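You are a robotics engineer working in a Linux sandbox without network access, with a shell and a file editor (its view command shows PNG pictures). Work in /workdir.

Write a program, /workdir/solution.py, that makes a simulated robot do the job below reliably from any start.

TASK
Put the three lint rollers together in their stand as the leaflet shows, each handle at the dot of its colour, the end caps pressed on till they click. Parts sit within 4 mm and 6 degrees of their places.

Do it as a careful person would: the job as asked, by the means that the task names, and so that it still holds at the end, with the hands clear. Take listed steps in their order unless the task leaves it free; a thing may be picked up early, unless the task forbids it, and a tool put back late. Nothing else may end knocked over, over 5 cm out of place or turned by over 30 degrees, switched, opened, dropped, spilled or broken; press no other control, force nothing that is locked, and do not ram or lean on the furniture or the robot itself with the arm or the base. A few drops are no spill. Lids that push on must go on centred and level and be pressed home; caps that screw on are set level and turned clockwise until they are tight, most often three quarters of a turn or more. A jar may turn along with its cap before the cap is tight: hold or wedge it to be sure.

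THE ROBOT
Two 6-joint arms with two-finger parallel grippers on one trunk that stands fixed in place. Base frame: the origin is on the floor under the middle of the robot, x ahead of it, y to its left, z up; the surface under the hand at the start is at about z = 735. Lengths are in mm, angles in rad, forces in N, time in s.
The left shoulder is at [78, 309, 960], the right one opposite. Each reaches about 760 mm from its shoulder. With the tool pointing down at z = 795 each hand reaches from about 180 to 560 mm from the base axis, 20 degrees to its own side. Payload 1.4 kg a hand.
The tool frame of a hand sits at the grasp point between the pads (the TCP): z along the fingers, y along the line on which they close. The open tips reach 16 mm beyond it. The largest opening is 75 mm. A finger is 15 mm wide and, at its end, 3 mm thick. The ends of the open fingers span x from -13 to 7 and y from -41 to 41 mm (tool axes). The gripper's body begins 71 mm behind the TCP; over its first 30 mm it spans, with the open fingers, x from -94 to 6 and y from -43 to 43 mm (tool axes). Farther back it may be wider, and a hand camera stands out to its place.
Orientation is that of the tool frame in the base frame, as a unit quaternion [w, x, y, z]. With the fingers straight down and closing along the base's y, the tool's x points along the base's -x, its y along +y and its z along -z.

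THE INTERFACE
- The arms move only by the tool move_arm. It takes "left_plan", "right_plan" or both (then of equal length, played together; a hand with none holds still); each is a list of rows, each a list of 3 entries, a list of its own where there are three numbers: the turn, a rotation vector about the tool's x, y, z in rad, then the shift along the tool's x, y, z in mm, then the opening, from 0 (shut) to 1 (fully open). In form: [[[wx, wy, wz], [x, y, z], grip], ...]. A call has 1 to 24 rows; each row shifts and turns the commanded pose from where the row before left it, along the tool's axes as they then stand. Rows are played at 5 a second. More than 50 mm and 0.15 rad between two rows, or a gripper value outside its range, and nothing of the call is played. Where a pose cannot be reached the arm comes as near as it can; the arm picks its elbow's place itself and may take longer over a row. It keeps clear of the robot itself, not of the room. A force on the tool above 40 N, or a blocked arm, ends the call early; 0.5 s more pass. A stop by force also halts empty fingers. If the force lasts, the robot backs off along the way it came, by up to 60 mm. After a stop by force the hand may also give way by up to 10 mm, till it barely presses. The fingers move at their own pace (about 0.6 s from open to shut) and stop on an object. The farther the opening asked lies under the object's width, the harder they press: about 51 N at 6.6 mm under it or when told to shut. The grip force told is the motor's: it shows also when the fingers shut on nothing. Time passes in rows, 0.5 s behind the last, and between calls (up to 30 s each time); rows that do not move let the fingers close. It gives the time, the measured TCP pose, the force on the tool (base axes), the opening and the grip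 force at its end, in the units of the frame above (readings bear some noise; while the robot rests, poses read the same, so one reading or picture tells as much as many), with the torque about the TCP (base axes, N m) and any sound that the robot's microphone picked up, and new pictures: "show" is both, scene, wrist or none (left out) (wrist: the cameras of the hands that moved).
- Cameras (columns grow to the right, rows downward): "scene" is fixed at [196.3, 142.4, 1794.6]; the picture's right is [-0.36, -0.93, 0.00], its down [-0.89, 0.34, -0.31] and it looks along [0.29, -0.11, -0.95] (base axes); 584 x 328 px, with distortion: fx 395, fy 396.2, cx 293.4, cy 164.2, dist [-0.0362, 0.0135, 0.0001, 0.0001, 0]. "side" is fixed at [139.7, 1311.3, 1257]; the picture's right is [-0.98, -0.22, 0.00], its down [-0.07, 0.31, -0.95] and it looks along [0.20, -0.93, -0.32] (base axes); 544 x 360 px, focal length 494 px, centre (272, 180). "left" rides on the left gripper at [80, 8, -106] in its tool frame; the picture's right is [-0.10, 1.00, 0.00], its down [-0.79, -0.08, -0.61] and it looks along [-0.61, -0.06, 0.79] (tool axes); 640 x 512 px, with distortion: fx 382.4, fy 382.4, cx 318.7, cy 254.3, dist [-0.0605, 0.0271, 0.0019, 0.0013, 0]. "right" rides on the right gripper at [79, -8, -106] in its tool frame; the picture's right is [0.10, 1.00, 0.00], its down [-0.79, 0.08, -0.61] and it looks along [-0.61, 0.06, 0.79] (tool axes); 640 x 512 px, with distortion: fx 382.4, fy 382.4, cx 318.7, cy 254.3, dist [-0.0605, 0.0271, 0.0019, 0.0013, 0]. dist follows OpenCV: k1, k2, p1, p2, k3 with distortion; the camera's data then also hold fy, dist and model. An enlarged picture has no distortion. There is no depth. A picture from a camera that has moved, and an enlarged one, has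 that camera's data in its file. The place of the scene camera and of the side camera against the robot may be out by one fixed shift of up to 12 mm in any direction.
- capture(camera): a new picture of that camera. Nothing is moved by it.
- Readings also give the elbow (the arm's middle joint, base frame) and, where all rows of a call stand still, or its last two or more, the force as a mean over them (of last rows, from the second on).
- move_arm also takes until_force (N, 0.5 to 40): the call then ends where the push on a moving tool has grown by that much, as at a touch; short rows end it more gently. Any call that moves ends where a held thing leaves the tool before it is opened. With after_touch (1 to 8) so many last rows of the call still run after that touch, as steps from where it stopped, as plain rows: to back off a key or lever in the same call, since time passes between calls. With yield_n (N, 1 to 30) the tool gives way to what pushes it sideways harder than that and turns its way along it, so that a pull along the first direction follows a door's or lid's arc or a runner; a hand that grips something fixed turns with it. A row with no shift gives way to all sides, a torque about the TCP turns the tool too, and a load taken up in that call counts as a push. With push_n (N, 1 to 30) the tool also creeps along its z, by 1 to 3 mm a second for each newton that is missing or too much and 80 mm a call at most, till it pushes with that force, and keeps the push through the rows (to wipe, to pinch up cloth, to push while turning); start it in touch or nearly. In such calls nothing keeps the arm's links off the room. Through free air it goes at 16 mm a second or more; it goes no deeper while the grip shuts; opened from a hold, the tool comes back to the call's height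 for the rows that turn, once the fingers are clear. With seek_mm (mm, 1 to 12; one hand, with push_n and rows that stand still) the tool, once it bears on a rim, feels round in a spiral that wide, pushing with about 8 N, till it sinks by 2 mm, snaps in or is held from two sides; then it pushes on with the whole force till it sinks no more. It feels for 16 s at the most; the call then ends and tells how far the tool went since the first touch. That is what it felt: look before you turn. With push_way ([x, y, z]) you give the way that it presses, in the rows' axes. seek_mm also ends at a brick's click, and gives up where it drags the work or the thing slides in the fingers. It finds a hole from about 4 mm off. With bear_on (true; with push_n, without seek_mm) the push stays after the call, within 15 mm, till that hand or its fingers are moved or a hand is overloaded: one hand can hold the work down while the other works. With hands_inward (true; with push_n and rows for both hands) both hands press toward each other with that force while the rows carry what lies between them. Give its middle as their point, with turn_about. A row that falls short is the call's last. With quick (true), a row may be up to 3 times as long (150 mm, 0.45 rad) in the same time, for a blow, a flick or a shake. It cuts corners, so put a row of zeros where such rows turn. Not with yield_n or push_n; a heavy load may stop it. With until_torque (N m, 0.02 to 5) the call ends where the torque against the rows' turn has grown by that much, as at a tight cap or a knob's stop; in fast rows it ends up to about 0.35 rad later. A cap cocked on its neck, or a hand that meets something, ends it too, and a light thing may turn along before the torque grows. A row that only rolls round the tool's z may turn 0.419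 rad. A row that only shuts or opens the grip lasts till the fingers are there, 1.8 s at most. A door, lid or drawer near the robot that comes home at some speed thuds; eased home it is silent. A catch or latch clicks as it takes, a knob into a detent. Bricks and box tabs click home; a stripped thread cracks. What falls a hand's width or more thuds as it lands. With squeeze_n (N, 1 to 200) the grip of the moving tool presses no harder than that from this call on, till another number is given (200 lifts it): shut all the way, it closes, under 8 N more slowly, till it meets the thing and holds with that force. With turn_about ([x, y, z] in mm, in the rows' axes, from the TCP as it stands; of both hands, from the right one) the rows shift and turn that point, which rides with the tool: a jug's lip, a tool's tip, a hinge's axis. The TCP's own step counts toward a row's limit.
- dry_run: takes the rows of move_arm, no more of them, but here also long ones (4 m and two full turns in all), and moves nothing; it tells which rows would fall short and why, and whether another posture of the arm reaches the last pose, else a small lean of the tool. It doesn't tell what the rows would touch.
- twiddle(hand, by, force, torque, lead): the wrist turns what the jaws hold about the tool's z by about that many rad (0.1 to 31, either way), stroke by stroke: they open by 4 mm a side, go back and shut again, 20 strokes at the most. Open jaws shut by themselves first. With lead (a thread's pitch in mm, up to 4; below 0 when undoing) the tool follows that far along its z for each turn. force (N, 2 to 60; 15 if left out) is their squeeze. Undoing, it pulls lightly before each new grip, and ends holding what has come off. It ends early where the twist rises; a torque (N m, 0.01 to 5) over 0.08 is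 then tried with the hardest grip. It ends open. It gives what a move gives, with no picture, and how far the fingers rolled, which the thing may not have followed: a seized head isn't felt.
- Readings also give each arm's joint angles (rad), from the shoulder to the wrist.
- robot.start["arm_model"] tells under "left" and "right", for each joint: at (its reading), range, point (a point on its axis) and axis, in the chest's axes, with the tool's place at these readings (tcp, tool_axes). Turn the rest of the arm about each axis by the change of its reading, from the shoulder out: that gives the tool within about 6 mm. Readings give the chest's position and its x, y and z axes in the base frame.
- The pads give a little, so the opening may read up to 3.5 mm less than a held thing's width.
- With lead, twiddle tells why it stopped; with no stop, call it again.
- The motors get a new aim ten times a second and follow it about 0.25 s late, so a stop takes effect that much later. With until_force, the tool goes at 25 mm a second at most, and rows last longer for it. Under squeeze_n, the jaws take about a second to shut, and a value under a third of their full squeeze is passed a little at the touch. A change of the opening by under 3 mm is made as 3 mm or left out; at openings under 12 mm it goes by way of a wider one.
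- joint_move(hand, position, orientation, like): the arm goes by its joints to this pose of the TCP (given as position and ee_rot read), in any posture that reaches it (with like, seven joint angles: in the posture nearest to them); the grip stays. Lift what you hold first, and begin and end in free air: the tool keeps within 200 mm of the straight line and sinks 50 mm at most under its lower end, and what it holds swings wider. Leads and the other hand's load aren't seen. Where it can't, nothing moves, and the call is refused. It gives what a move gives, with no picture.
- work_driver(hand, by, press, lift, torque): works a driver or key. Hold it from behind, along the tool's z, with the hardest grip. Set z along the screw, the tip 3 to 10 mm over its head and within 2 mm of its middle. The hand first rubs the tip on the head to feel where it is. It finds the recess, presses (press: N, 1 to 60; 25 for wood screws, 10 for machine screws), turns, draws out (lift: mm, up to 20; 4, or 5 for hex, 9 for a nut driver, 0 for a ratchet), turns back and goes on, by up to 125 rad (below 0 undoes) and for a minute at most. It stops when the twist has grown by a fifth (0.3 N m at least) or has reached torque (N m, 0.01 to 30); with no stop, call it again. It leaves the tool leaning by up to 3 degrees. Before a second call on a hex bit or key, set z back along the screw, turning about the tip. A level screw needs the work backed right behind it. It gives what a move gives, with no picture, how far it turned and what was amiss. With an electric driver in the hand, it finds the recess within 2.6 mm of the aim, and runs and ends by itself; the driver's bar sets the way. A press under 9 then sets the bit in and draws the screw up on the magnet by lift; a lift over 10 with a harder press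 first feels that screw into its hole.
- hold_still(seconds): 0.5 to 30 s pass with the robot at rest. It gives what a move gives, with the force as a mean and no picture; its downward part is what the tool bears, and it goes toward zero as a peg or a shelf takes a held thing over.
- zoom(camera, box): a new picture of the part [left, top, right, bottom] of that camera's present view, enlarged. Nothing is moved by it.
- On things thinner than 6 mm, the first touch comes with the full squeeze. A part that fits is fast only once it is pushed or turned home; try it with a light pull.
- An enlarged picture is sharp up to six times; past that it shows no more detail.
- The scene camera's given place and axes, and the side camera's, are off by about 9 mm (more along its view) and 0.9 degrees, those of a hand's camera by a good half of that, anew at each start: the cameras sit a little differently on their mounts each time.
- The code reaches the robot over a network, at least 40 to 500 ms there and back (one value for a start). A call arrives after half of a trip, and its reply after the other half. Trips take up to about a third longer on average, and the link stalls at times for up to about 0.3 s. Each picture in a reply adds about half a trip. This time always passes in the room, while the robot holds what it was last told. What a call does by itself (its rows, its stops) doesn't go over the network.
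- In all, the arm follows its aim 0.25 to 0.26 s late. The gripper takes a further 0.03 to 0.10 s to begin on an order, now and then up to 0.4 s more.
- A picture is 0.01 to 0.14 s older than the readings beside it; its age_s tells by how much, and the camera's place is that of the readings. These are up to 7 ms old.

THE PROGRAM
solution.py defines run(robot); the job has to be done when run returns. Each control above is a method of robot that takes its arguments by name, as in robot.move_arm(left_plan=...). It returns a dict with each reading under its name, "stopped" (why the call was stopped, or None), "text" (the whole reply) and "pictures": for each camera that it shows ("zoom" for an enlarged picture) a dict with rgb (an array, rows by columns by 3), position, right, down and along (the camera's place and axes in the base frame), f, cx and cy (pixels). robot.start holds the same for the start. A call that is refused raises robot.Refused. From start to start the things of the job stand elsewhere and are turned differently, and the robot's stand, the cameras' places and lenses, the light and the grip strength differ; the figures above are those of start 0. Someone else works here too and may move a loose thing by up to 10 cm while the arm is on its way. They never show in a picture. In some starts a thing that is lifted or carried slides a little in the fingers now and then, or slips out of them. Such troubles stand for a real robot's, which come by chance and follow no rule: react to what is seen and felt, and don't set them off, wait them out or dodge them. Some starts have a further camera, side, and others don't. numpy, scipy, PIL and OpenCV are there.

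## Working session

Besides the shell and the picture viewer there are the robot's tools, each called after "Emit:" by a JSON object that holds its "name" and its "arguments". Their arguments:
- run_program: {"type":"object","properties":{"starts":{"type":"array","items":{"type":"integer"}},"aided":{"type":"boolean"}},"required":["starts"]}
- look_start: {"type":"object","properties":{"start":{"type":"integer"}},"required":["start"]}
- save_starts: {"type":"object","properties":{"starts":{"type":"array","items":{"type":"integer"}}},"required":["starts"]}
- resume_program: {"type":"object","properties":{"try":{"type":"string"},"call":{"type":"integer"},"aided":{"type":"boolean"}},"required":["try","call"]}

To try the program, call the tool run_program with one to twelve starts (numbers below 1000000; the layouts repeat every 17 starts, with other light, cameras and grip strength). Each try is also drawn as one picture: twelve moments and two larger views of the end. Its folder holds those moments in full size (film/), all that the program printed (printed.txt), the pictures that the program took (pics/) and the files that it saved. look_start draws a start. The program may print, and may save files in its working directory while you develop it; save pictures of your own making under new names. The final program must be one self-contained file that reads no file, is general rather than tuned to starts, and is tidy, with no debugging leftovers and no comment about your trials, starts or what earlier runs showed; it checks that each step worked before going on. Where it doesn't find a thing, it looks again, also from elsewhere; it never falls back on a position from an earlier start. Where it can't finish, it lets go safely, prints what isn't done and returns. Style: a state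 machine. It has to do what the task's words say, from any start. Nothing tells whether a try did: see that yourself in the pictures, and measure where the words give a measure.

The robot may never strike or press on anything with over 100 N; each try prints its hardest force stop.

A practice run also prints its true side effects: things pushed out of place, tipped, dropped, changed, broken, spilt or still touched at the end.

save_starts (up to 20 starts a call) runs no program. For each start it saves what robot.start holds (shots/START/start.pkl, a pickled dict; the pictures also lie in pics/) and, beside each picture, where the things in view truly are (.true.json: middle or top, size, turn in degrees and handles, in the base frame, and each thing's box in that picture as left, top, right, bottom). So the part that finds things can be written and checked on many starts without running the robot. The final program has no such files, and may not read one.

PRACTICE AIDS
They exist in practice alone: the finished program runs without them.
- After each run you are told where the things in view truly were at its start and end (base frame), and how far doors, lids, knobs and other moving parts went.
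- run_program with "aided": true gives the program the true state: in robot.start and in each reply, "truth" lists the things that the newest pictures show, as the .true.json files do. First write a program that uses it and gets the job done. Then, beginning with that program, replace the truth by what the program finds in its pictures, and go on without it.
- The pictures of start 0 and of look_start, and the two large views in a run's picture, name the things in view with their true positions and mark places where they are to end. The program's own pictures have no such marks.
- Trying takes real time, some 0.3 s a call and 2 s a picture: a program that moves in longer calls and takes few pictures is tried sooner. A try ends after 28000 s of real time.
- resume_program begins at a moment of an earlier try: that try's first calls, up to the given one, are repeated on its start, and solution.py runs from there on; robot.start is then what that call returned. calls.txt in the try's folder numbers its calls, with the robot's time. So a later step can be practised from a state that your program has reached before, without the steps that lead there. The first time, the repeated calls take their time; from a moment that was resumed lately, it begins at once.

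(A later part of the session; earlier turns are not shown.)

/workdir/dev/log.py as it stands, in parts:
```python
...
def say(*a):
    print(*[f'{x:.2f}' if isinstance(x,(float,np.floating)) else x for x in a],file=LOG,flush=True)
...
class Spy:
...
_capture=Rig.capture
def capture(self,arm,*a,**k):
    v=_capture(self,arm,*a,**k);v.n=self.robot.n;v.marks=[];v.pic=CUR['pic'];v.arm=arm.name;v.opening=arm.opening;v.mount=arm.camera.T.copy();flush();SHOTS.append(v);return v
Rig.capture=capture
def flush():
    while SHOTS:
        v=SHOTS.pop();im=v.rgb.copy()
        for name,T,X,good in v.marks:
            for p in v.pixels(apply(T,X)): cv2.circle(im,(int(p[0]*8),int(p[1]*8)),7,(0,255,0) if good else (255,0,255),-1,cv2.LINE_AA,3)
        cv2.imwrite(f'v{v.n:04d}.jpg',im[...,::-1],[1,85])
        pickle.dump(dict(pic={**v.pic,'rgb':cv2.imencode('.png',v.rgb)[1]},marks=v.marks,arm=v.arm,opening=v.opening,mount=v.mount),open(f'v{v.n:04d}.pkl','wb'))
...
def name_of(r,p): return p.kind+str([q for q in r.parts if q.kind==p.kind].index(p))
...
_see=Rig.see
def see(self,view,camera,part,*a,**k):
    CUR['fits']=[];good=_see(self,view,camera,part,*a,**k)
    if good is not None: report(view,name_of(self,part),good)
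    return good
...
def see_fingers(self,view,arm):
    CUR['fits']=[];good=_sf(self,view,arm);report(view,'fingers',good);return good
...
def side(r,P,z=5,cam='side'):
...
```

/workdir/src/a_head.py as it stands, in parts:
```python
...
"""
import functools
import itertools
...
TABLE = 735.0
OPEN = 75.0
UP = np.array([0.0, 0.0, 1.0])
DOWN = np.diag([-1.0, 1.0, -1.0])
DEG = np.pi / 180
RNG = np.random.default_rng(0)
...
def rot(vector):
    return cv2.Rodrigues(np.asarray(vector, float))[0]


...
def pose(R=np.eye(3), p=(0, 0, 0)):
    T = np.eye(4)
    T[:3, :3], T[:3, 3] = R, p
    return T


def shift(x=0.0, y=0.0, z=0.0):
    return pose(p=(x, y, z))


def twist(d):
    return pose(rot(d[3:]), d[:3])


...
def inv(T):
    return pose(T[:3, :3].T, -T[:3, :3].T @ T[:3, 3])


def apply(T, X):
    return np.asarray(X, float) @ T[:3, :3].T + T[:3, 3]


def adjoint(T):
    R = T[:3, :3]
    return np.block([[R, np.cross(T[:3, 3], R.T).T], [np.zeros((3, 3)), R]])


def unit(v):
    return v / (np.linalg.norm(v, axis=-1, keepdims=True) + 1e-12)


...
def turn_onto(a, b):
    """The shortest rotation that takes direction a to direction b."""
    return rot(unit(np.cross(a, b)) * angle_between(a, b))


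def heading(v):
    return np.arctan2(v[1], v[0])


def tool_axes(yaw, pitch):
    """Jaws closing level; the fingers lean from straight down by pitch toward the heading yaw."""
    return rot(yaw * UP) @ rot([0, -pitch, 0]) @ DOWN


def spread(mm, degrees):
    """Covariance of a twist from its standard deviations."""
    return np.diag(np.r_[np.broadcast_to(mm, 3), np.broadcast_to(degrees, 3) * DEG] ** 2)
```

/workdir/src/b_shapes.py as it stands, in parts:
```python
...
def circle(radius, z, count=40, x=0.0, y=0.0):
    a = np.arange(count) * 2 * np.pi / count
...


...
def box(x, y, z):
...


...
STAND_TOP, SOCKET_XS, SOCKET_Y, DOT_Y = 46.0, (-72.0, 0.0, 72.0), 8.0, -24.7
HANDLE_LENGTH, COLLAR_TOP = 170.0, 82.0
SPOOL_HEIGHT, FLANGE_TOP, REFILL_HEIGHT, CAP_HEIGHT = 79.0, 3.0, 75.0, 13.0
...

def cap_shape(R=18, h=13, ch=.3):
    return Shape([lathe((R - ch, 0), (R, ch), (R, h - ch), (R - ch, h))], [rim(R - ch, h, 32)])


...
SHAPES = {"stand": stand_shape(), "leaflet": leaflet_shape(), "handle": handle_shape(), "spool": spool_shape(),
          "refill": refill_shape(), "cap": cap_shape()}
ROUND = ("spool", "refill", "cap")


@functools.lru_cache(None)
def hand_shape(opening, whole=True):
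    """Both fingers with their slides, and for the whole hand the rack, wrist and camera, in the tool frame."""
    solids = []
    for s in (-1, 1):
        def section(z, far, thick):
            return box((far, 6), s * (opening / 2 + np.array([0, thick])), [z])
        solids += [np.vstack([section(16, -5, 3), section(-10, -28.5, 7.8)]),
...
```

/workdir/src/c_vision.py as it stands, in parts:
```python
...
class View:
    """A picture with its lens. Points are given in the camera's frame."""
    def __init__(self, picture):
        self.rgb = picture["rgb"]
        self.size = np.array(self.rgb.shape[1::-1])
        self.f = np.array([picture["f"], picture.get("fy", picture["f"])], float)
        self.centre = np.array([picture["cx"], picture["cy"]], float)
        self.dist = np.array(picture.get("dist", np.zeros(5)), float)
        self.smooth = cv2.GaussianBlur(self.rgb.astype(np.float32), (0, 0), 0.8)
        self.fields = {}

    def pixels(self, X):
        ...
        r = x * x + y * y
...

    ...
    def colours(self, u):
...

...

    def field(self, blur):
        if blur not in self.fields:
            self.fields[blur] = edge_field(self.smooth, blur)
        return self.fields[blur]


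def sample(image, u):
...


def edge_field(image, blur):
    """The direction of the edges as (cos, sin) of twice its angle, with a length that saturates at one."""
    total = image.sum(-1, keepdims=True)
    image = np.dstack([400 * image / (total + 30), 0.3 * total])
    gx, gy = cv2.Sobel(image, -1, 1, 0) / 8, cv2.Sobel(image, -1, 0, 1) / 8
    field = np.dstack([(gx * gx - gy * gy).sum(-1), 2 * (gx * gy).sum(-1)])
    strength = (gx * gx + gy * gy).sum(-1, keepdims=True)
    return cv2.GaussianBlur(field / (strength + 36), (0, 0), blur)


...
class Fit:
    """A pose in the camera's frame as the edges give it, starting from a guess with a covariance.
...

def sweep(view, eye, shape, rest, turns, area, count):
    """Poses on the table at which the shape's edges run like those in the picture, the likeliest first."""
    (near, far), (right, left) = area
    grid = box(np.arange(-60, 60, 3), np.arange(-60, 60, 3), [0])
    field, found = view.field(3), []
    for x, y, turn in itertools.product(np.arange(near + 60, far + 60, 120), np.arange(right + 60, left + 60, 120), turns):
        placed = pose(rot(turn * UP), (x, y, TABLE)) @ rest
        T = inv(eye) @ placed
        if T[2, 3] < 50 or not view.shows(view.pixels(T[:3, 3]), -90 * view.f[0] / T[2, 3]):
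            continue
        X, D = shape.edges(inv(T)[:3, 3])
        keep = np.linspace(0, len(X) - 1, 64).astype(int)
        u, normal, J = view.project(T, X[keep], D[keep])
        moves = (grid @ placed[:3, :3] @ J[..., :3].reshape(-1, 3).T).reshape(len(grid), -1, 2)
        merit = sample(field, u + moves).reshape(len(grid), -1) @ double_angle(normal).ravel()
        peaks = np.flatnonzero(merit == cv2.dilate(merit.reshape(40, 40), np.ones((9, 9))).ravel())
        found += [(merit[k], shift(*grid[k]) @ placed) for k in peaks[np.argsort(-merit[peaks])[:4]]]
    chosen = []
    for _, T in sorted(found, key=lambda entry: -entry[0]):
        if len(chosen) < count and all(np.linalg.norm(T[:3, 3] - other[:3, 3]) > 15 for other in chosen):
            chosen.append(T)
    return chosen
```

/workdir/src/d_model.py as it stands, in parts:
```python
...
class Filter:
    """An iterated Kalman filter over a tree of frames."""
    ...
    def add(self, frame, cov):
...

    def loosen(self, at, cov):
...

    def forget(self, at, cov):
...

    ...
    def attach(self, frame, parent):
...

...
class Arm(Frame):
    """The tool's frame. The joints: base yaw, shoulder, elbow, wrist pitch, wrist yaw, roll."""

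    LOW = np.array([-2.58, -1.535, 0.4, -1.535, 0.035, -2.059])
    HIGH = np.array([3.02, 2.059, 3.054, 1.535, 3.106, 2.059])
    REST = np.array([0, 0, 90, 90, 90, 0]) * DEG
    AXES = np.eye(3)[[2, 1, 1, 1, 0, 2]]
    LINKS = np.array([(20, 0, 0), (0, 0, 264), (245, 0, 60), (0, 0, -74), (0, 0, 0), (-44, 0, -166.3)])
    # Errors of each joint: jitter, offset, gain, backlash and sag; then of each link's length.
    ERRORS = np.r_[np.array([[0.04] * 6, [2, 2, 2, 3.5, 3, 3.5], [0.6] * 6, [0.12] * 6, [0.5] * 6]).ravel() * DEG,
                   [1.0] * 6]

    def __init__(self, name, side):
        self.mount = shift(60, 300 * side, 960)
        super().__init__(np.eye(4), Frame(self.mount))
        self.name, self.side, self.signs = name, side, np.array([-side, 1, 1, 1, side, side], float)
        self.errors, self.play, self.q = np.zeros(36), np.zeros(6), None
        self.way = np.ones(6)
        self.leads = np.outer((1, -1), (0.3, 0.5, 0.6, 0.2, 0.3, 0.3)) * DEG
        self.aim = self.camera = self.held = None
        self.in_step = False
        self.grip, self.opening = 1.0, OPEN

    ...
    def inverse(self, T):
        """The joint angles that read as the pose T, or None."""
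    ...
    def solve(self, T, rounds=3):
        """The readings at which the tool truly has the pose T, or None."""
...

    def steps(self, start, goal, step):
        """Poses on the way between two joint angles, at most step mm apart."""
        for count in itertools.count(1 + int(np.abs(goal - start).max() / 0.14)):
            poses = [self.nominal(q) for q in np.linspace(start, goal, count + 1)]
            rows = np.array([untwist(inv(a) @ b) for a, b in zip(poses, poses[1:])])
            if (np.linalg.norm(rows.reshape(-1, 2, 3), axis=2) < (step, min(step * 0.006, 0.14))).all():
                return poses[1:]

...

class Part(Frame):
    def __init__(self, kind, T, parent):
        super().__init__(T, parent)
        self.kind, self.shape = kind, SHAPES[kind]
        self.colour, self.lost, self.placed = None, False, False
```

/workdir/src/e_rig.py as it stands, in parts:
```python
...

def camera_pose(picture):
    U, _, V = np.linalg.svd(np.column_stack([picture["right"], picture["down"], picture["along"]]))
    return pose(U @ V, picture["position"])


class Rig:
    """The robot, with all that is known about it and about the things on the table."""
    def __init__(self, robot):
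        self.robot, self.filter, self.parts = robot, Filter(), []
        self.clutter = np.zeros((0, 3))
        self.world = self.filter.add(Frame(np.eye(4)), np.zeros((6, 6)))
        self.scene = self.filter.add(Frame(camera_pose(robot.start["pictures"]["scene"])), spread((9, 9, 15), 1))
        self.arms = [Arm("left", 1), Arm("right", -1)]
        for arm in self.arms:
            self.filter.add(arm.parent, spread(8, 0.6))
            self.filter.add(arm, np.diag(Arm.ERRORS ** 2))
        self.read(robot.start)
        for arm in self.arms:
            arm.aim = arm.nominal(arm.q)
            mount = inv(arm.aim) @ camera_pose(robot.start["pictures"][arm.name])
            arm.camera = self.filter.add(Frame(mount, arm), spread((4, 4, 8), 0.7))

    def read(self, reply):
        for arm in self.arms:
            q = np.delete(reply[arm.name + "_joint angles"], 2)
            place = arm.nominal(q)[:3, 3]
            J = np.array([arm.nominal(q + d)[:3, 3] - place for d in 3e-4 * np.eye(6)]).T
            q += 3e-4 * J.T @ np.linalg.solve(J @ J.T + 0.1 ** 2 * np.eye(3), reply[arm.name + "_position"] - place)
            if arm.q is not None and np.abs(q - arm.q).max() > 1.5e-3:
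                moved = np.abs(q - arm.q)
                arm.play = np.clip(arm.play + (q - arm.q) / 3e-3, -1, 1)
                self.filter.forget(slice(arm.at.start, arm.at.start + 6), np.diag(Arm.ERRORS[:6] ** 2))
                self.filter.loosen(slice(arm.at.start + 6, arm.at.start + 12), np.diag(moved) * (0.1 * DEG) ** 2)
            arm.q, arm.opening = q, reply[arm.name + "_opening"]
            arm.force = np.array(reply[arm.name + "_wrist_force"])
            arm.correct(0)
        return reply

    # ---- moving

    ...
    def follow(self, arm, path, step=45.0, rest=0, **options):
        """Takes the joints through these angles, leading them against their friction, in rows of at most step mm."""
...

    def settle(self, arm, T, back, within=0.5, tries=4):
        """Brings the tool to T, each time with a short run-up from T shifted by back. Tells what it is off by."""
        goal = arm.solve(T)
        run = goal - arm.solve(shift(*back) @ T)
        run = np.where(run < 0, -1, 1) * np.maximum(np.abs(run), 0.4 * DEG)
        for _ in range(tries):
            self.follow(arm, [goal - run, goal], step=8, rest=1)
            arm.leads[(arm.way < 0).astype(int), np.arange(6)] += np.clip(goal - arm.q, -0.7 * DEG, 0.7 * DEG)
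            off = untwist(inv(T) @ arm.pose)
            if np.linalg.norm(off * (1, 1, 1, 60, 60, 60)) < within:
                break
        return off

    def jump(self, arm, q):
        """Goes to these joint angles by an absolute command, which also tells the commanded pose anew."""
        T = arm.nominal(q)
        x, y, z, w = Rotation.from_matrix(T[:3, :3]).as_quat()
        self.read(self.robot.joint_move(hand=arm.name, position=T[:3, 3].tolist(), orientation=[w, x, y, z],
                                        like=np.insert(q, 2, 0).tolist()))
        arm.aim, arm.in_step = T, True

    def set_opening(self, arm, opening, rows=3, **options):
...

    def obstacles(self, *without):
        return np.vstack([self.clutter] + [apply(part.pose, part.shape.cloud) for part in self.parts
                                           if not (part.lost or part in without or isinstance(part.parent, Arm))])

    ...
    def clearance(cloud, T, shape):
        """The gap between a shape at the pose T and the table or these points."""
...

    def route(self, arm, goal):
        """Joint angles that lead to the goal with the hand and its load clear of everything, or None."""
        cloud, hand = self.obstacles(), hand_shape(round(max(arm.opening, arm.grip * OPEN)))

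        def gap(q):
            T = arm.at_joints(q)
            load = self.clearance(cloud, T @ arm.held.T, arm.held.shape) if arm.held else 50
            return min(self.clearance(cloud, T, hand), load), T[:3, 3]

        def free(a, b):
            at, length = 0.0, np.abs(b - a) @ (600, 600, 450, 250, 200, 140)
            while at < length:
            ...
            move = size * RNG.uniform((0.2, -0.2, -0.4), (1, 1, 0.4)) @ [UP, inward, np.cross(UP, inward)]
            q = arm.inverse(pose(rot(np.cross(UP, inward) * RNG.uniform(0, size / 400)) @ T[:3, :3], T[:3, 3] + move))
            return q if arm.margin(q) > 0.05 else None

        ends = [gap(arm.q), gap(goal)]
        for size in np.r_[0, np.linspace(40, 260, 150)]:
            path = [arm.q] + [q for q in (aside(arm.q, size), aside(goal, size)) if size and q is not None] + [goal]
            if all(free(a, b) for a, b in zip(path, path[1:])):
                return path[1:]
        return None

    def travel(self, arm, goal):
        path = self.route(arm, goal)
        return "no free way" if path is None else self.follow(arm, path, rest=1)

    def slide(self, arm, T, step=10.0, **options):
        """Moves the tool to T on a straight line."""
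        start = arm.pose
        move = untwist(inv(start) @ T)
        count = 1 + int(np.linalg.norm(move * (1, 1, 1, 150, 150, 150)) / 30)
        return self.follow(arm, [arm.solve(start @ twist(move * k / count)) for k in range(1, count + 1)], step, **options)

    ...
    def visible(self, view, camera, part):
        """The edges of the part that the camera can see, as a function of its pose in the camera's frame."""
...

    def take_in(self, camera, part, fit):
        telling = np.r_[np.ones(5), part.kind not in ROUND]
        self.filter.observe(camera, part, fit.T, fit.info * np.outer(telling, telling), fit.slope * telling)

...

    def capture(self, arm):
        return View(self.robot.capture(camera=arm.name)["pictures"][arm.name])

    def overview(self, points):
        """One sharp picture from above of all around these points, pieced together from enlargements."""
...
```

```bash
cd /workdir; python3 - <<'E'
s=open('src/e_rig.py').read()
i=s.index("    def settle(");j=s.index("    def jump(")
s=s[:i]+'''    def settle(self, arm, T, back, point, within, tries=4):
        """Brings a point of the tool to within these bounds (base axes) of its place at T, in run-ups from back."""
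        goal = arm.reach(T)
        run = goal - arm.reach(shift(*back) @ T)
        run = np.where(run < 0, -1, 1) * np.maximum(np.abs(run), 0.7 * DEG)
        for _ in range(tries):
            self.follow(arm, [goal - run], step=20)
            self.follow(arm, [goal], step=2.0)
            arm.learn(goal)
            if np.linalg.norm((apply(arm.pose, point) - apply(T, point)) / within) < 1:
                return True
        return False

'''+s[j:]
s=s.replace('''        path = self.route(arm, goal)
        return "no free way" if path is None else self.follow(arm, path, rest=1)
''','''        if not arm.in_step:
            self.jump(arm, arm.q + arm.lead)
        stopped = self.follow(arm, self.route(arm, goal), rest=1)
        if stopped:
            raise Trouble(f"the {arm.name} arm was stopped on its way: {stopped}")
''').replace('''clear of everything, or None."""''','''clear of everything."""''').replace('''                return path[1:]
        return None
''','''                return path[1:]
        raise Trouble(f"no free way for the {arm.name} arm")
''')
s=s.replace("[arm.solve(start @ twist(move * k / count))","[arm.reach(start @ twist(move * k / count))")
s=s.replace("self.robot, self.filter, self.parts = robot, Filter(), []","self.robot, self.filter = robot, Filter()")
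s=s.replace('''        self.read(robot.start)
''','''        self.parts = [self.filter.add(Part(kind, self.world), np.zeros((6, 6)))
                      for kind in ("stand", "leaflet") + tuple(np.repeat(STEPS, 3))]
        self.read(robot.start)
''')
s=s.replace('''        return reply

    # ---- moving''','''        self.clicks += "click" in str(reply.get("sound", ""))
        return reply

    # ---- moving''').replace("        self.clutter = np.zeros((0, 3))\n","        self.clutter, self.clicks = np.zeros((0, 3)), 0\n")
s=s.replace('''    def capture(self, arm):
        return View(self.robot.capture(camera=arm.name)["pictures"][arm.name])
''','''    def capture(self, name):
        return View(self.robot.capture(camera=name)["pictures"][name])

    def look(self, arm, parts, fingers=False):
        """Follows these parts in a picture from the hand, and tells for each what see tells."""
        view = self.capture(arm.name)
        if fingers:
            self.see_fingers(view, arm)
        return {part: self.see(view, arm.camera, part) for part in parts if not part.lost}

    def vantage(self, arm, point, distance, turn=0.0):
        """Takes the hand to where its camera sees this point clear of the fingers."""
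        cloud, options = self.obstacles(), []
        for pitch, farther, aside in itertools.product(range(10, 60, 10), (0, 50, 110, 190), (0, -15, 15)):
            R = tool_axes(heading(point - arm.mount[:3, 3]) + (turn + aside) * DEG, pitch * DEG)
            T = pose(R, point - R @ (arm.camera.T[:3, 3] + (distance + farther) * unit(np.array([-0.33, 0, 1]))))
            options.append((abs(pitch - 20) + 0.5 * farther + abs(aside), T))
        for _, T in sorted(options, key=lambda option: option[0]):
            if arm.margin(arm.solve(T)) > 0.1 and self.room(arm, cloud, T, OPEN) > 30:
                return self.travel(arm, arm.solve(T))
        raise Trouble(f"the {arm.name} hand has no place to look from")

    def park(self, arm):
        yaw = arm.side * 65 * DEG
        goal = arm.inverse(pose(tool_axes(yaw, 15 * DEG), apply(arm.mount, rot(yaw * UP) @ (290, 0, 45))))
        if np.abs(goal - arm.q).max() > 0.05:
            self.travel(arm, goal)

    def find(self, view, camera, part):
        """Searches the table in the picture for a lost part."""
        best = None
        for rest, turns in RESTS[part.kind]:
            for T in view.remember((part.kind, rest.tobytes()), sweep, camera.pose, part.shape, rest, turns):
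                part.T, part.parent = T, self.world
                if any(np.linalg.norm(other.middle - part.middle) < 25 for other in self.parts if not other.lost):
                    continue
                ray = pose(turn_onto(UP, camera.pose[:3, 3] - part.middle), part.middle)
                depth = np.sqrt(self.filter.doubt(self.world, camera)[2, 2]) + 1
                cov = part.on_table(*SEARCH_DOUBT[part.kind]) + part.about(ray, (0, 0, depth), (1, 1, 0))
                fit = Fit(view, self.visible(view, camera, part), inv(camera.pose) @ T, cov)
                if fit.good and fit.share > 0.68 and (best is None or fit.share > best[0].share):
                    best = fit, T
        if best:
            fit, part.T = best
            self.filter.forget(part.at, part.on_table(25, 8))
            self.take_in(camera, part, fit)
            part.lost = False
            part.colours = view.colours(view.pixels(apply(fit.T, SWATCHES.get(part.kind, np.zeros((1, 3))))))

    def note_clutter(self, view):
        """Takes whatever else shows edges on the table to be an obstacle as high as a bottle."""
        strength = np.linalg.norm(view.field(1.5), axis=-1)
        for part in self.parts:
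            if not part.lost:
                u = view.pixels(apply(inv(self.scene.pose) @ part.pose, part.shape.points)).astype(np.int32)
                outline = cv2.convexHull(u)
                cv2.fillConvexPoly(strength, outline, 0)
                cv2.polylines(strength, [outline], True, 0, 16)
        ground = box(np.arange(*AREA[0], 10.0), np.arange(*AREA[1], 10.0), [TABLE])
        strength = cv2.blur((strength > 0.55).astype(np.float32), (15, 15))
        ground = ground[sample(strength, view.pixels(apply(inv(self.scene.pose), ground))) > 0.12]
        rays = self.scene.pose[:3, 3] - ground
        self.clutter = np.vstack([ground + rays * height / rays[:, 2:] for height in (10, 45, 80)])
''')
s=s.replace('''    def route(self, arm, goal):''','''    def room(self, arm, cloud, T, opening):
        load = self.clearance(cloud, T @ arm.held.T, arm.held.shape) if arm.held else 50
        return min(self.clearance(cloud, T, hand_shape(round(opening))), load)

    def route(self, arm, goal):''').replace('''        cloud, hand = self.obstacles(), hand_shape(round(max(arm.opening, arm.grip * OPEN)))
''','''        cloud = np.vstack([self.obstacles(), self.clutter])
''').replace('''            load = self.clearance(cloud, T @ arm.held.T, arm.held.shape) if arm.held else 50
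            return min(self.clearance(cloud, T, hand), load), T[:3, 3]
''','''            return self.room(arm, cloud, T, max(arm.opening, arm.grip * OPEN)), T[:3, 3]
''')
s=s.replace('''        return np.vstack([self.clutter] + [apply(part.pose, part.shape.cloud) for part in self.parts
                                           if not (part.lost or part in without or isinstance(part.parent, Arm))])''','''        return np.vstack([np.zeros((0, 3))] + [apply(part.pose, part.shape.cloud) for part in self.parts
                                               if not (part.lost or part in without or part.parent in self.arms)])''')
i=s.index("    def see(self");j=s.index("    def take_in")
s=s[:i]+'''    def see(self, view, camera, part):
        """Follows a part. True: it is seen; False: it is not where it should be; None: the picture does not tell."""
        edges, guess = self.visible(view, camera, part), inv(camera.pose) @ part.pose
        doubt, slack = self.filter.doubt(camera, part), part.slack()
        fit = Fit(view, edges, guess, doubt)
        if fit.expected < 30:
            return None
        if not (fit.good and fit.share > 0.8 and fit.support > 0.4 and fit.surprise < 15):
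            shifted = Fit(view, edges, guess, doubt + slack)
            better = not fit.good or shifted.share > fit.share + 0.08 or shifted.support > fit.support + 0.3
            if shifted.good and shifted.share > 0.7 and (better or fit.surprise > 15):
                fit = shifted
                self.filter.loosen(part.at, slack)
            elif not fit.good:
                return None if max(fit.share, shifted.share) > 0.6 else False
        self.take_in(camera, part, fit)
        return True

'''+s[j:]
s=s.replace("def camera_pose(picture):",'''class Trouble(Exception):
    """A step did not work."""


def camera_pose(picture):''')
open('src/e_rig.py','w').write(s)

s=open('src/d_model.py').read()
i=s.index("class Part(Frame)")
s=s[:i]+'''class Part(Frame):
    """A thing on the table, in a hand, or in its place on the stand."""

    def __init__(self, kind, parent):
        super().__init__(np.eye(4), parent)
        self.kind, self.shape = kind, SHAPES[kind]
        self.lost, self.colours, self.failures = True, None, 0

    @property
    def middle(self):
        return apply(self.pose, self.shape.centre)

    @property
    def upright(self):
        return self.pose[2, 2] > 0.9

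    def about(self, frame, mm, degrees):
        """The covariance of the part's twist for shifts and turns along the axes of this pose."""
        A = adjoint(inv(self.pose) @ frame)
        return A @ spread(mm, degrees) @ A.T

    def on_table(self, mm, degrees):
        return self.about(pose(p=self.middle), (mm, mm, 0.2), (0.2, 0.2, degrees))

    def slack(self):
        """How it may have moved unseen."""
        if isinstance(self.parent, Arm):
            return self.about(self.parent.pose, (5, 1, 5), (2, 6, 2))
        if not isinstance(self.parent, Part):
            return self.on_table(5, 4)
        if self.kind == "handle":
            return self.about(self.pose @ shift(z=20), (0.5, 0.5, 2), (2, 2, 2))
        return spread((0.5, 0.5, 5), 1)
'''
s=s.replace('''    def steps(self, start''','''    def reach(self, T):
        q = self.solve(T)
        if self.margin(q) < 0.02:
            raise Trouble(f"a pose is out of the {self.name} arm's reach")
        return q

    def learn(self, goal):
        """Corrects the leads by what the joints fell short of their goal."""
        self.leads[(self.way < 0).astype(int), np.arange(6)] += 0.5 * np.clip(goal - self.q, -0.8 * DEG, 0.8 * DEG)
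        self.leads = np.clip(self.leads, self.LEADS - 0.8 * DEG, self.LEADS + 0.8 * DEG)

    def steps(self, start''')
s=s.replace("        self.leads = np.outer((1, -1), (0.3, 0.5, 0.6, 0.2, 0.3, 0.3)) * DEG\n","        self.leads = self.LEADS.copy()\n")
s=s.replace("    # Errors of each joint","    LEADS = np.outer((1, -1), (0.27, 0.55, 0.5, 0.2, 0.35, 0.35)) * DEG\n    # Errors of each joint")
s=s.replace("        self.in_step = False\n","        self.in_step = self.calibrated = False\n")
open('src/d_model.py','w').write(s)

s=open('src/c_vision.py').read()
s=s.replace('''        self.fields = {}''','''        self.known = {}''').replace('''    def field(self, blur):
        if blur not in self.fields:
            self.fields[blur] = edge_field(self.smooth, blur)
        return self.fields[blur]
''','''    def remember(self, key, function, *arguments):
        if key not in self.known:
            self.known[key] = function(self, *arguments)
        return self.known[key]

    def field(self, blur):
        return self.remember(blur, edge_field, blur)
''').replace("def edge_field(image, blur):","def edge_field(view, blur):").replace('''    total = image.sum(-1, keepdims=True)
    image = np.dstack([400 * image /''','''    total = view.smooth.sum(-1, keepdims=True)
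    image = np.dstack([400 * view.smooth /''')
s=s.replace("def sweep(view, eye, shape, rest, turns, area, count):","def sweep(view, eye, shape, rest, turns, count=8):").replace("    (near, far), (right, left) = area\n","    (near, far), (right, left) = AREA\n").replace("rot(turn * UP), (x, y, TABLE)","rot(turn * DEG * UP), (x, y, TABLE)")
open('src/c_vision.py','w').write(s)

s=open('src/a_head.py').read()
s=s.replace("OPEN = 75.0\n",'AREA = ((160, 830), (-340, 660))\nOPEN = 75.0\nSTEPS = ("handle", "spool", "refill", "cap")\n')
open('src/a_head.py','w').write(s)
s=open('src/b_shapes.py').read()
s=s.replace('''ROUND = ("spool", "refill", "cap")
''','''ROUND = ("spool", "refill", "cap")

# How each kind may rest on the table, and the turns (degrees) at which it is searched for.
LYING = np.array([[0.0, 0, 1], [1, 0, 0], [0, 1, 0]])
RESTS = {"stand": [(np.eye(4), np.arange(0, 360, 6))], "leaflet": [(np.eye(4), (-6, -3, 0, 3, 6))],
         "handle": [(pose(LYING, (-85, 0, 9)), np.arange(0, 360, 7.5))],
         "spool": [(np.eye(4), [0])], "refill": [(np.eye(4), [0])], "cap": [(np.eye(4), [0])]}
SEARCH_DOUBT = {"stand": (3, 3), "leaflet": (8, 2), "handle": (3, 3), "spool": (3, 0), "refill": (3, 0), "cap": (3, 0)}
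SWATCHES = {"stand": box(SOCKET_XS, [DOT_Y], [STAND_TOP]), "handle": box([0], [0], (25, 40, 55))}
''').replace("def cap_shape(R=18,","def cap_shape(R=17.85,")
open('src/b_shapes.py','w').write(s)
E
cat > src/f_job.py <<'E'


# ---------------------------------------------------------------- the job

# height: where the part is pinched; pad: the point of the tool that does it; mouth and seat: the heights
# at which the part's underside meets its support and comes to rest, over the stand's foot or the handle's.
Kind = collections.namedtuple("Kind", "height pad width opening squeeze mouth seat")
KINDS = {"handle": Kind(150, (0, 0, 11), 8, 30, 1, STAND_TOP, 6),
         "spool": Kind(56, (-3, 0, 2), 23, 50, 25, HANDLE_LENGTH, COLLAR_TOP),
         "refill": Kind(50, (-3, 0, 2), 38, 62, 12, COLLAR_TOP + SPOOL_HEIGHT, COLLAR_TOP + FLANGE_TOP),
         "cap": Kind(8.5, (0, 0, 11), 36, 56, 30, HANDLE_LENGTH, COLLAR_TOP + SPOOL_HEIGHT)}


class Job:
    """The state machine. Each state is a method that returns the next one."""

    def __init__(self, robot):
        self.rig = Rig(robot)
        self.stand, self.leaflet = self.rig.parts[:2]
        self.rollers = [[], [], []]
        self.spots = []
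        self.arm, self.part, self.socket, self.relay = self.rig.arms[0], None, None, None
        self.grasp = self.turn = None
        self.troubles = 0

    def run(self):
        state = self.survey
        while state:
            try:
                state = state()
            except Trouble as trouble:
                print("Trouble:", trouble)
                state = self.recover

    # ---- planning

    def loose(self, kind):
        return [part for part in self.rig.parts if part.kind == kind and not any(part in roller for roller in self.rollers)]

    def socket_of(self, handle):
        """The socket whose dot has the handle's colour."""
        def tint(colours):
            return colours / colours.sum(-1, keepdims=True)
        handles = [part for part in self.rig.parts if part.kind == "handle"]
        tints, dots = np.array([tint(part.colours.mean(0)) for part in handles]), tint(self.stand.colours)
        order = min(itertools.permutations(range(3)), key=lambda order: np.abs(tints - dots[list(order)]).sum())
        return order[handles.index(handle)]

    def place(self, kind, socket, height):
        """The upright pose of a part at this height over its support's foot."""
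        T = self.stand.pose @ shift(SOCKET_XS[socket], SOCKET_Y, height)
        return T if kind == "handle" else pose(T[:3, :3], apply(self.rollers[socket][0].pose, (0, 0, height)))

    def merit(self, arm, poses, opening, cloud):
        """How well these tool poses suit the arm: above zero they are within reach and clear of the known things."""
        margin = min(arm.margin(arm.solve(T, 1)) for T in poses)
        if margin < 0.06:
            return -np.inf
        hand = hand_shape(opening)
        gap, unknown = (min(hand.gap(apply(inv(T), points)) for T in poses) for points in (cloud, self.rig.clutter))
        return -np.inf if gap < 4 else min(margin, 0.25) * 60 + min(gap, 20) + 0.7 * np.clip(unknown, -20, 15)

    def tool_at(self, kind, T, yaw, pitch):
        """The tool's pose that pinches a part which has the pose T."""
        return pose(tool_axes(yaw, pitch * DEG), apply(T, (0, 0, KINDS[kind].height))) @ inv(shift(*KINDS[kind].pad))

    def best_yaw(self, arm, kind, places, pitch, cloud):
        """The merit and the tool's pose that best suit a round part at the first of these poses, and at the others."""
        options = []
        for turn in (0, -15, 15, -30, 30, -50, 50):
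            yaw = heading((places[0] - arm.mount)[:3, 3]) + turn * DEG
            poses = [self.tool_at(kind, T, yaw, pitch) for T in places]
            merit = self.merit(arm, poses + [poses[0] @ shift(z=-80)], KINDS[kind].opening, cloud)
            options.append((merit - 0.08 * abs(turn) - 0.15 * abs(pitch - 25), poses[0]))
        return max(options, key=lambda option: option[0])

    def plan_move(self, arm, part, start, places):
        """The merit and the grasp for taking a round part from the pose start to these poses."""
        cloud, options = self.rig.obstacles(part), []
        for pitch in (15, 25, 35, 45, 55):
            merit, grasp = self.best_yaw(arm, part.kind, [start, shift(z=40) @ start], pitch, cloud)
            if merit > -np.inf:
                merit += self.best_yaw(arm, part.kind, places, pitch, cloud)[0]
            options.append((merit, grasp))
        return max(options, key=lambda option: option[0])

    def plan_round(self, part):
        """Chooses the arm and the grasp, and a spot on the table where one arm cannot do it all."""
        kind = KINDS[part.kind]
        places = [self.place(part.kind, self.socket, height) for height in (kind.seat, kind.mouth + 30)]
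        options = [self.plan_move(arm, part, part.pose, places) + (arm,) for arm in self.rig.arms]
        merit, grasp, arm = max(options, key=lambda option: option[0] + 8 * (option[2] is self.arm))
        if merit > 20:
            return arm, grasp, None
        left, right = self.rig.arms
        cloud = np.vstack([self.rig.obstacles(part), self.rig.clutter])
        ends = np.array(self.spots)[RNG.integers(len(self.spots), size=(300, 2))]
        spots = ends[:, 0] + RNG.random((300, 1)) * (ends[:, 1] - ends[:, 0])
        room = np.array([np.linalg.norm(cloud[:, :2] - spot, axis=1).min() for spot in spots])
        far = np.max([np.linalg.norm(spots - arm.mount[:2, 3], axis=1) for arm in (left, right)], 0)
        for spot in spots[np.argsort(0.15 * far - np.minimum(room, 75))[:6]]:
            T = shift(*spot, TABLE)
            for giver, taker in ((right, left), (left, right)):
                first, relay_grasp = self.plan_move(giver, part, part.pose, [T, shift(z=40) @ T])
                if first > max(merit, 0) + 5 and self.plan_move(taker, part, T, places)[0] > max(merit, 0) + 5:
                    return giver, relay_grasp, T
        if merit == -np.inf:
            raise Trouble(f"no way to take a {part.kind}")
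        return arm, grasp, None

    def plan_handle(self, arm, part):
        cloud, yaw = self.rig.obstacles(part), heading(part.pose[:3, 2])
        options = []
        for pitch in range(-10, 45, 5):
            T = self.tool_at("handle", part.pose, yaw, pitch)
            options.append((self.merit(arm, [T, T @ shift(z=-50)], 30, cloud) - 0.4 * pitch, T))
        merit, grasp = max(options, key=lambda option: option[0])
        if merit == -np.inf:
            raise Trouble("no way to take a handle")
        return grasp

    # ---- states

    def survey(self):
        """Finds the lost things from above, with the arms out of the way."""
        rig = self.rig
        for arm in rig.arms:
            rig.park(arm)
        view = rig.overview(box(np.arange(*AREA[0], 20), np.arange(*AREA[1], 20), (TABLE, TABLE + 80)))
        for part in rig.parts:
            if not part.lost and part.parent is rig.world and part is not self.leaflet:
                part.lost = rig.see(view, rig.scene, part) is False
        for part in rig.parts:
            if part.lost:
                rig.find(rig.capture("scene") if part is self.leaflet else view, rig.scene, part)
                if not part.lost and part is not self.leaflet:
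                    self.spots.append(part.middle[:2])
        rig.note_clutter(view)
        return self.choose

    def choose(self):
        """Picks the next part, in the leaflet's order."""
        step = min(len(roller) for roller in self.rollers)
        if step == len(STEPS):
            return self.finish
        parts = [part for part in self.loose(STEPS[step]) if not part.lost]
        if self.stand.lost or not parts:
            raise Trouble(f"a {STEPS[step]} or the stand was not found")
        self.part = min(parts, key=lambda part: 500 * part.failures + np.linalg.norm(part.middle - self.stand.middle))
        if self.part.kind == "handle":
            self.socket, self.arm, self.relay = self.socket_of(self.part), self.rig.arms[0], None
            self.grasp = self.plan_handle(self.arm, self.part)
        else:
            self.socket = [len(roller) for roller in self.rollers].index(step)
            self.arm, self.grasp, self.relay = self.plan_round(self.part)
        for arm in self.rig.arms:
            if arm is not self.arm:
                self.rig.park(arm)
        return self.fetch if self.arm.calibrated else self.calibrate

    def calibrate(self):
        """Learns the errors of the arm and its camera from the fingers and the stand."""
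        rig, arm, seen = self.rig, self.arm, 0
        for distance, turn in ((420, 0), (340, 15), (340, -15), (480, 10), (380, -25)):
            arm.grip = 1.0
            rig.vantage(arm, self.stand.middle, distance, turn)
            if rig.look(arm, [self.stand], fingers=True)[self.stand]:
                rig.look(arm, rig.parts[2:])
                seen += 1
            if seen == 2:
                arm.calibrated = True
                return self.choose
        self.stand.lost = True
        raise Trouble("the hand's camera does not find the stand")

    def confirm(self, seen):
        if seen is False:
            self.part.lost = True
            raise Trouble(f"a {self.part.kind} is not where it was")
        return seen

    def fetch(self):
        """Closes in on the part, looking at each stage, and pinches it."""
        rig, arm, part, kind = self.rig, self.arm, self.part, KINDS[self.part.kind]
        relative = inv(part.pose) @ self.grasp
        arm.grip = kind.opening / OPEN
        if part.kind == "handle":
            rig.vantage(arm, part.middle, 280)
            self.confirm(rig.look(arm, [part] + [other for other in self.loose("handle") if other is not part])[part])
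        rig.travel(arm, arm.reach(part.pose @ relative @ shift(z=-50 if part.kind == "handle" else -80)))
        self.confirm(rig.look(arm, [part], fingers=True)[part])
        rig.slide(arm, part.pose @ relative @ shift(z=-25), step=15)
        self.confirm(rig.look(arm, [part])[part])
        low = part.kind in ("handle", "cap")
        for _ in range(2):
            goal = part.pose @ relative
            rig.settle(arm, goal, -10 * goal[:3, 2], kind.pad, (2.5, 2.5, 1.5 if low else 4))
            self.confirm(rig.look(arm, [part])[part])
            if np.linalg.norm((part.pose @ relative - goal)[:3, 3]) < 2:
                break
        rig.set_opening(arm, 0, rows=6, squeeze_n=kind.squeeze)
        if not -4 < arm.opening - kind.width < 2:
            raise Trouble(f"the fingers did not close on the {part.kind}")
        rig.filter.attach(part, arm)
        arm.held = part
        part.T = shift(y=-apply(part.T, (0, 0, kind.height))[1]) @ part.T
        rig.filter.loosen(part.at, part.about(arm.pose, 0.5, (1.5, 1, 2)))
        return self.raise_handle if part.kind == "handle" else self.lift

    def raise_handle(self):
        """Levers the handle up on its butt, so that its rod turns between the fingers."""
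        rig, arm, part = self.rig, self.arm, self.part
        start, butt = arm.pose, apply(part.pose, (0, 0, 5)) - 4 * UP
        pinch, across = apply(start, KINDS["handle"].pad), np.cross(part.pose[:3, 2], UP)
        pitch = np.arcsin(start[:3, 2] @ part.pose[:3, 2]) / DEG

        def levered(angle, tilt, press):
            place = butt + rot(across * angle * DEG) @ (pinch - butt) * (1 - press / 145) - 5 * angle * DEG * part.pose[:3, 2]
            return pose(rot(across * tilt * DEG) @ start[:3, :3], place) @ inv(shift(*KINDS["handle"].pad))

        steep, end = LEVER.pop(0), 82
        last = 40 + end - 90 - pitch
        first = [arm.reach(levered(angle, angle, 0)) for angle in np.linspace(10, steep, 6)]
        second = [arm.reach(levered(steep + k * (end - steep), steep + k * (last - steep), 3 + 2 * k)) for k in np.linspace(0, 1, 6)]
        rig.follow(arm, first, step=14)
        watch(rig, butt + 70 * UP)
        rig.follow(arm, second[:3], step=9)
        watch(rig, butt + 70 * UP)
        rig.follow(arm, second[3:], step=9)
        watch(rig, butt + 70 * UP)
        rig.set_opening(arm, 0, rows=4, squeeze_n=200)
        watch(rig, butt + 70 * UP)
        pad, lying = shift(*KINDS["handle"].pad), part.T
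        view, fits = rig.capture(arm.name), []
        for turned in np.arange(0, 100, 10):
            part.T = pad @ pose(rot([0, -turned * DEG, 0])) @ inv(pad) @ lying
            fits.append(Fit(view, rig.visible(view, arm.camera, part), inv(arm.camera.pose) @ part.pose, part.slack()))
        fit = max(fits, key=lambda fit: fit.good * fit.count * fit.share)
        if not fit.good:
            raise Trouble("the handle is not seen in the fingers")
        part.T = arm.camera.T @ fit.T
        rig.filter.forget(part.at, part.about(arm.pose @ pad, (4, 0.5, 4), (3, 5, 3)))
        rig.take_in(arm.camera, part, fit)
        return self.lift

    def lift(self):
        rig, arm = self.rig, self.arm
        rig.slide(arm, shift(z=35) @ arm.pose, step=15)
        if rig.look(arm, [self.part])[self.part] is False:
            raise Trouble(f"the {self.part.kind} is not in the fingers")
        return self.insert if self.relay is None else self.set_down

    def best_turn(self, places):
        """How to turn the held part about its axis at these upright poses."""
        arm, part = self.arm, self.part
        cloud, options = self.rig.obstacles(), []
        ahead = heading((places[0] @ inv(part.T))[:3, 0] * -1) - heading((places[0] - arm.mount)[:3, 3])
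        for turn in np.arange(0, 360, 180 if part.kind == "handle" else 10) * DEG:
            aside = abs((ahead + turn + np.pi) % (2 * np.pi) - np.pi)
            if aside < 100 * DEG:
                poses = [T @ pose(rot(turn * UP)) @ inv(part.T) for T in places]
                merit = self.merit(arm, poses + [poses[0] @ shift(z=-60)], KINDS[part.kind].width + 16, cloud)
                options.append((merit - 0.08 * aside / DEG, turn))
        merit, turn = max(options)
        if merit == -np.inf:
            raise Trouble(f"the {part.kind} cannot be brought to its place as it is held")
        return pose(rot(turn * UP))

    def set_down(self):
        """Stands the part on the table for the other arm."""
        rig, arm, part = self.rig, self.arm, self.part
        turn = self.best_turn([self.relay, shift(z=40) @ self.relay])
        rig.travel(arm, arm.reach(shift(z=30) @ self.relay @ turn @ inv(part.T)))
        if rig.look(arm, [part])[part] is False:
            raise Trouble(f"the {part.kind} is not in the fingers")
        rig.slide(arm, shift(z=-3) @ self.relay @ turn @ inv(part.T), step=5, until_force=5)
        self.let_go(rig.world, pose(turn_onto(part.pose[:3, 2], UP) @ part.pose[:3, :3], [*part.pose[:2, 3], TABLE]))
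        rig.filter.forget(part.at, part.on_table(2, 1))
        self.confirm(rig.look(arm, [part])[part])
        return self.choose

    def let_go(self, parent, T):
        rig, arm, part = self.rig, self.arm, self.part
        rig.set_opening(arm, KINDS[part.kind].width + 16)
        part.T, part.parent, arm.held = T, parent, None
        rig.slide(arm, arm.pose @ shift(z=-60), step=15)

    def insert(self):
        """Lines the part up over its support and feeds it on."""
        rig, arm, part, kind = self.rig, self.arm, self.part, KINDS[self.part.kind]
        around = [self.stand] + self.rollers[self.socket] + [part]
        self.turn = self.best_turn([self.place(part.kind, self.socket, height) for height in (kind.seat, kind.mouth + 30)])

        def tool(height):
            return self.place(part.kind, self.socket, height) @ self.turn @ inv(part.T)

        def look():
            seen = rig.look(arm, around)
            if seen[part] is False:
                raise Trouble(f"the {part.kind} is not in the fingers")

        rig.travel(arm, arm.reach(tool(kind.mouth + 30)))
        look()
        for attempt in range(6):
            rig.slide(arm, tool(kind.mouth + 14))
            look()
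            rig.settle(arm, tool(kind.mouth + 4), 10 * UP, part.T[:3, 3], (0.8, 0.8, 3), tries=5)
            look()
            watch(rig, part.pose[:3, 3], 6)
            depth = min(12, kind.mouth - kind.seat)
            rig.slide(arm, tool(kind.mouth - depth), step=3, until_force=7)
            watch(rig, part.pose[:3, 3], 6)
            if self.height() < kind.mouth - 4 or part.kind == "cap":
                return self.seat
            if self.rollers[self.socket]:
                rig.filter.loosen(around[1].at, around[1].slack() / 4)
        raise Trouble(f"the {part.kind} does not go on")

    def height(self):
        """How high the held part's underside is over its support's foot."""
        return (self.part.pose - self.place(self.part.kind, self.socket, 0))[2, 3]

    def seat(self):
        """Lowers the part home, lets go and backs off."""
        rig, arm, part, kind = self.rig, self.arm, self.part, KINDS[self.part.kind]
        roller = self.rollers[self.socket]
        home = self.place(part.kind, self.socket, kind.seat)
        home[:2, 3] = self.place("handle", self.socket, 0)[:2, 3]
        if part.kind == "cap":
            for _ in range(3):
                rig.slide(arm, shift(z=-25) @ arm.pose, step=3, until_force=15 + 8 * _)
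                watch(rig, part.pose[:3, 3], 6)
        else:
            rig.slide(arm, shift(z=-6) @ home @ self.turn @ inv(part.T), step=5, until_force=8)
        watch(rig, part.pose[:3, 3] + 40 * UP, 6)
        parent = roller[0] if roller else self.stand
        offset = (0, 0, kind.seat) if roller else (SOCKET_XS[self.socket], SOCKET_Y, kind.seat)
        self.let_go(parent, shift(*offset) @ (np.eye(4) if roller else self.turn))
        rig.filter.forget(part.at, part.slack())
        roller.append(part)
        rig.filter.loosen(roller[0].at, roller[0].slack() / 2)
        return self.check

    def check(self):
        rig, arm = self.rig, self.arm
        rig.vantage(arm, self.stand.middle + 70 * UP, 300)
        rig.look(arm, [self.stand] + sum(self.rollers, []))
        return self.choose

    def recover(self):
        return None

    def finish(self):
        for arm in self.rig.arms:
            self.rig.park(arm)
        return None


def run(robot):
    Job(robot).run()
E
sed -i 's/^import functools/import collections\nimport functools/' src/a_head.py
python3 - <<'E'
s=open('/workdir/dev/log.py').read()
s=s.replace("def capture(self,arm,*a,**k):\n    v=_capture(self,arm,*a,**k);","def capture(self,name,*a,**k):\n    v=_capture(self,name,*a,**k);arm=self.arms[name=='right'];").replace("v.arm=arm.name","v.arm=name")
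s+='''
def watch(r,P,z=4):
    state(r,JOB.arm,'  watch');side(r,P,z)
def state(r,a,tag):
    extra=''
    if a.held:
        h=a.held;extra=f'| in hand {np.round(apply(h.T,(0,0,KINDS[h.kind].height)),1)} a{np.degrees(np.arctan2(-h.T[0,2],-h.T[2,2])):.0f} tilt {np.degrees(np.arccos(min(1,h.pose[2,2]))):.1f}'
        if JOB.socket is not None and np.linalg.norm(JOB.place(h.kind,JOB.socket,0)[:2,3]-h.pose[:2,3])<30:
            z=JOB.height();extra+=f' off {np.round((h.pose-JOB.place(h.kind,JOB.socket,min(z,KINDS[h.kind].mouth)))[:2,3],1)} h{z:.1f}'
    say(f'#{r.robot.n} t{r.robot.t}',tag,a.name[0],np.round(a.pose[:3,3]),'p%.0f'%np.degrees(np.arccos(-a.pose[2,2])),'o',a.opening,'g',r.robot.last[a.name+'_grip_force'],'F',a.force,extra)
def traced(name):
    f=getattr(Job,name)
    def g(self):
        state(self.rig,self.arm,name.upper()+(' '+name_of(self.rig,self.part) if self.part else ''))
        try: return f(self)
        except Trouble as t: say('!!!! TROUBLE',t);raise
    g.__name__=name;setattr(Job,name,g)
for _n in 'survey choose calibrate fetch raise_handle lift set_down insert seat check recover finish search press turn_round give_up stand_up'.split():
    if hasattr(Job,_n): traced(_n)
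_settle=Rig.settle
def settle(self,arm,T,back,point,*a,**k):
    n=self.robot.n;ok=_settle(self,arm,T,back,point,*a,**k);say('   settle',ok,(self.robot.n-n),np.round(apply(arm.pose,point)-apply(T,point),1));return ok
Rig.settle=settle
_find=Rig.find
def find(self,view,camera,part):
    CUR['fits']=[];_find(self,view,camera,part);say('   find',name_of(self,part),not part.lost,np.round(part.middle),np.sort([round(f.share,2) for f in CUR['fits']])[::-1][:5])
Rig.find=find
_clutter=Rig.note_clutter
def note_clutter(self,view):
    _clutter(self,view);n=self.robot.n;cv2.imwrite(f'over{n:04d}.png',view.rgb[...,::-1]);pickle.dump(dict(f=view.f[0],cx=view.centre[0],cy=view.centre[1],T=camera_pose(self.robot.start['pictures']['scene']),T2=self.scene.pose),open(f'over{n:04d}.pkl','wb'))
    im=view.rgb.copy();C=inv(self.scene.pose)
    for p in view.pixels(apply(C,self.clutter)): cv2.circle(im,(int(p[0]),int(p[1])),3,(255,0,255),-1)
    for part in self.parts:
        if not part.lost:
            for p in view.pixels(apply(C@part.pose,part.shape.edges(inv(C@part.pose)[:3,3])[0])): cv2.circle(im,(int(p[0]),int(p[1])),2,(0,255,0),-1)
    cv2.imwrite(f'map{n:04d}.jpg',cv2.resize(im[...,::-1],None,fx=.6,fy=.6,interpolation=cv2.INTER_AREA))
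Rig.note_clutter=note_clutter
LEVER=[55,45,62,55,55,55]
def run(robot):
    global JOB
    t0=time.time()
    try: JOB=Job(Spy(robot));JOB.run()
    except Exception: say(traceback.format_exc())
    flush();say('END real',time.time()-t0)
'''
open('/workdir/dev/log.py','w').write(s)
E
cat > dev/fake.py <<'E'
# offline smoke test of the survey on a saved overview
exec(open('/workdir/dev/lib.py').read())
def offline(run,name,start):
    d=pickle.load(open(f'runs/{run}/{name}.pkl','rb'));v=View(dict(rgb=cv2.imread(f'runs/{run}/{name}.png')[...,::-1].copy(),f=d['f'],cx=d['cx'],cy=d['cy']))
    class R: pass
    r=R();r.start=pickle.load(open(f'shots/{start}/start.pkl','rb'));job=Job(r);rig=job.rig;rig.scene.T=d['T']
    rig.park=lambda a:None;rig.overview=lambda p:v;rig.capture=lambda n:View(d['pics']['scene'])
    return job,rig,v
E
cat > tmp/t.py <<'E'
exec(open('dev/fake.py').read())
job,rig,v=offline('006_start0','over',0);t0=time.time();job.survey();print(time.time()-t0,len(rig.clutter),len(rig.obstacles()))
for p in rig.parts: print(p.kind,p.lost,p.middle)
print([job.socket_of(p) for p in rig.parts[2:5]])
t0=time.time();job.choose();print(job.grasp,time.time()-t0)
for k,h in enumerate(rig.parts[2:5]): h.parent=job.stand;h.T=shift(SOCKET_XS[k],8,6);job.rollers[k].append(h)
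for p in rig.parts[5:]:
    job.socket=0;t0=time.time();a,g,rel=job.plan_round(p);print(p.kind,p.middle,a.name,np.degrees(np.arccos(-g[2,2])),np.degrees(heading(g[:3,2])),None if rel is None else rel[:2,3],time.time()-t0)
t0=time.time();print(len(rig.route(rig.arms[0],rig.arms[0].solve(pose(tool_axes(-.6,.4),(400,-50,830))))),time.time()-t0)
E
python3 tmp/t.py
```

```text
16.758748054504395 1557 9387
stand False [549.71 155.46 758.02]
leaflet False [695.34 193.78 867.53]
handle False [517.74 492.46 743.98]
handle False [497.07 352.86 743.96]
handle False [522.76 431.61 743.99]
spool False [446.8  178.41 774.48]
spool False [496.65 -48.31 774.49]
spool False [411.23 269.06 774.49]
refill False [ 368.61 -153.08  772.51]
refill False [407.78 -26.77 772.51]
refill False [ 662.44 -155.94  772.51]
cap False [438.04  96.69 741.5 ]
cap False [ 573.59 -123.68  741.5 ]
cap False [366.21  68.69 741.5 ]
[1, 2, 0]Traceback (most recent call last):
  File "/workdir/tmp/t.py", line 5, in <module>
    t0=time.time();job.choose();print(job.grasp,time.time()-t0)
                   ~~~~~~~~~~^^
  File "<string>", line 1117, in choose
  File "<string>", line 1080, in plan_handle
  File "<string>", line 1030, in tool_at
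KeyError: 'handle'
```

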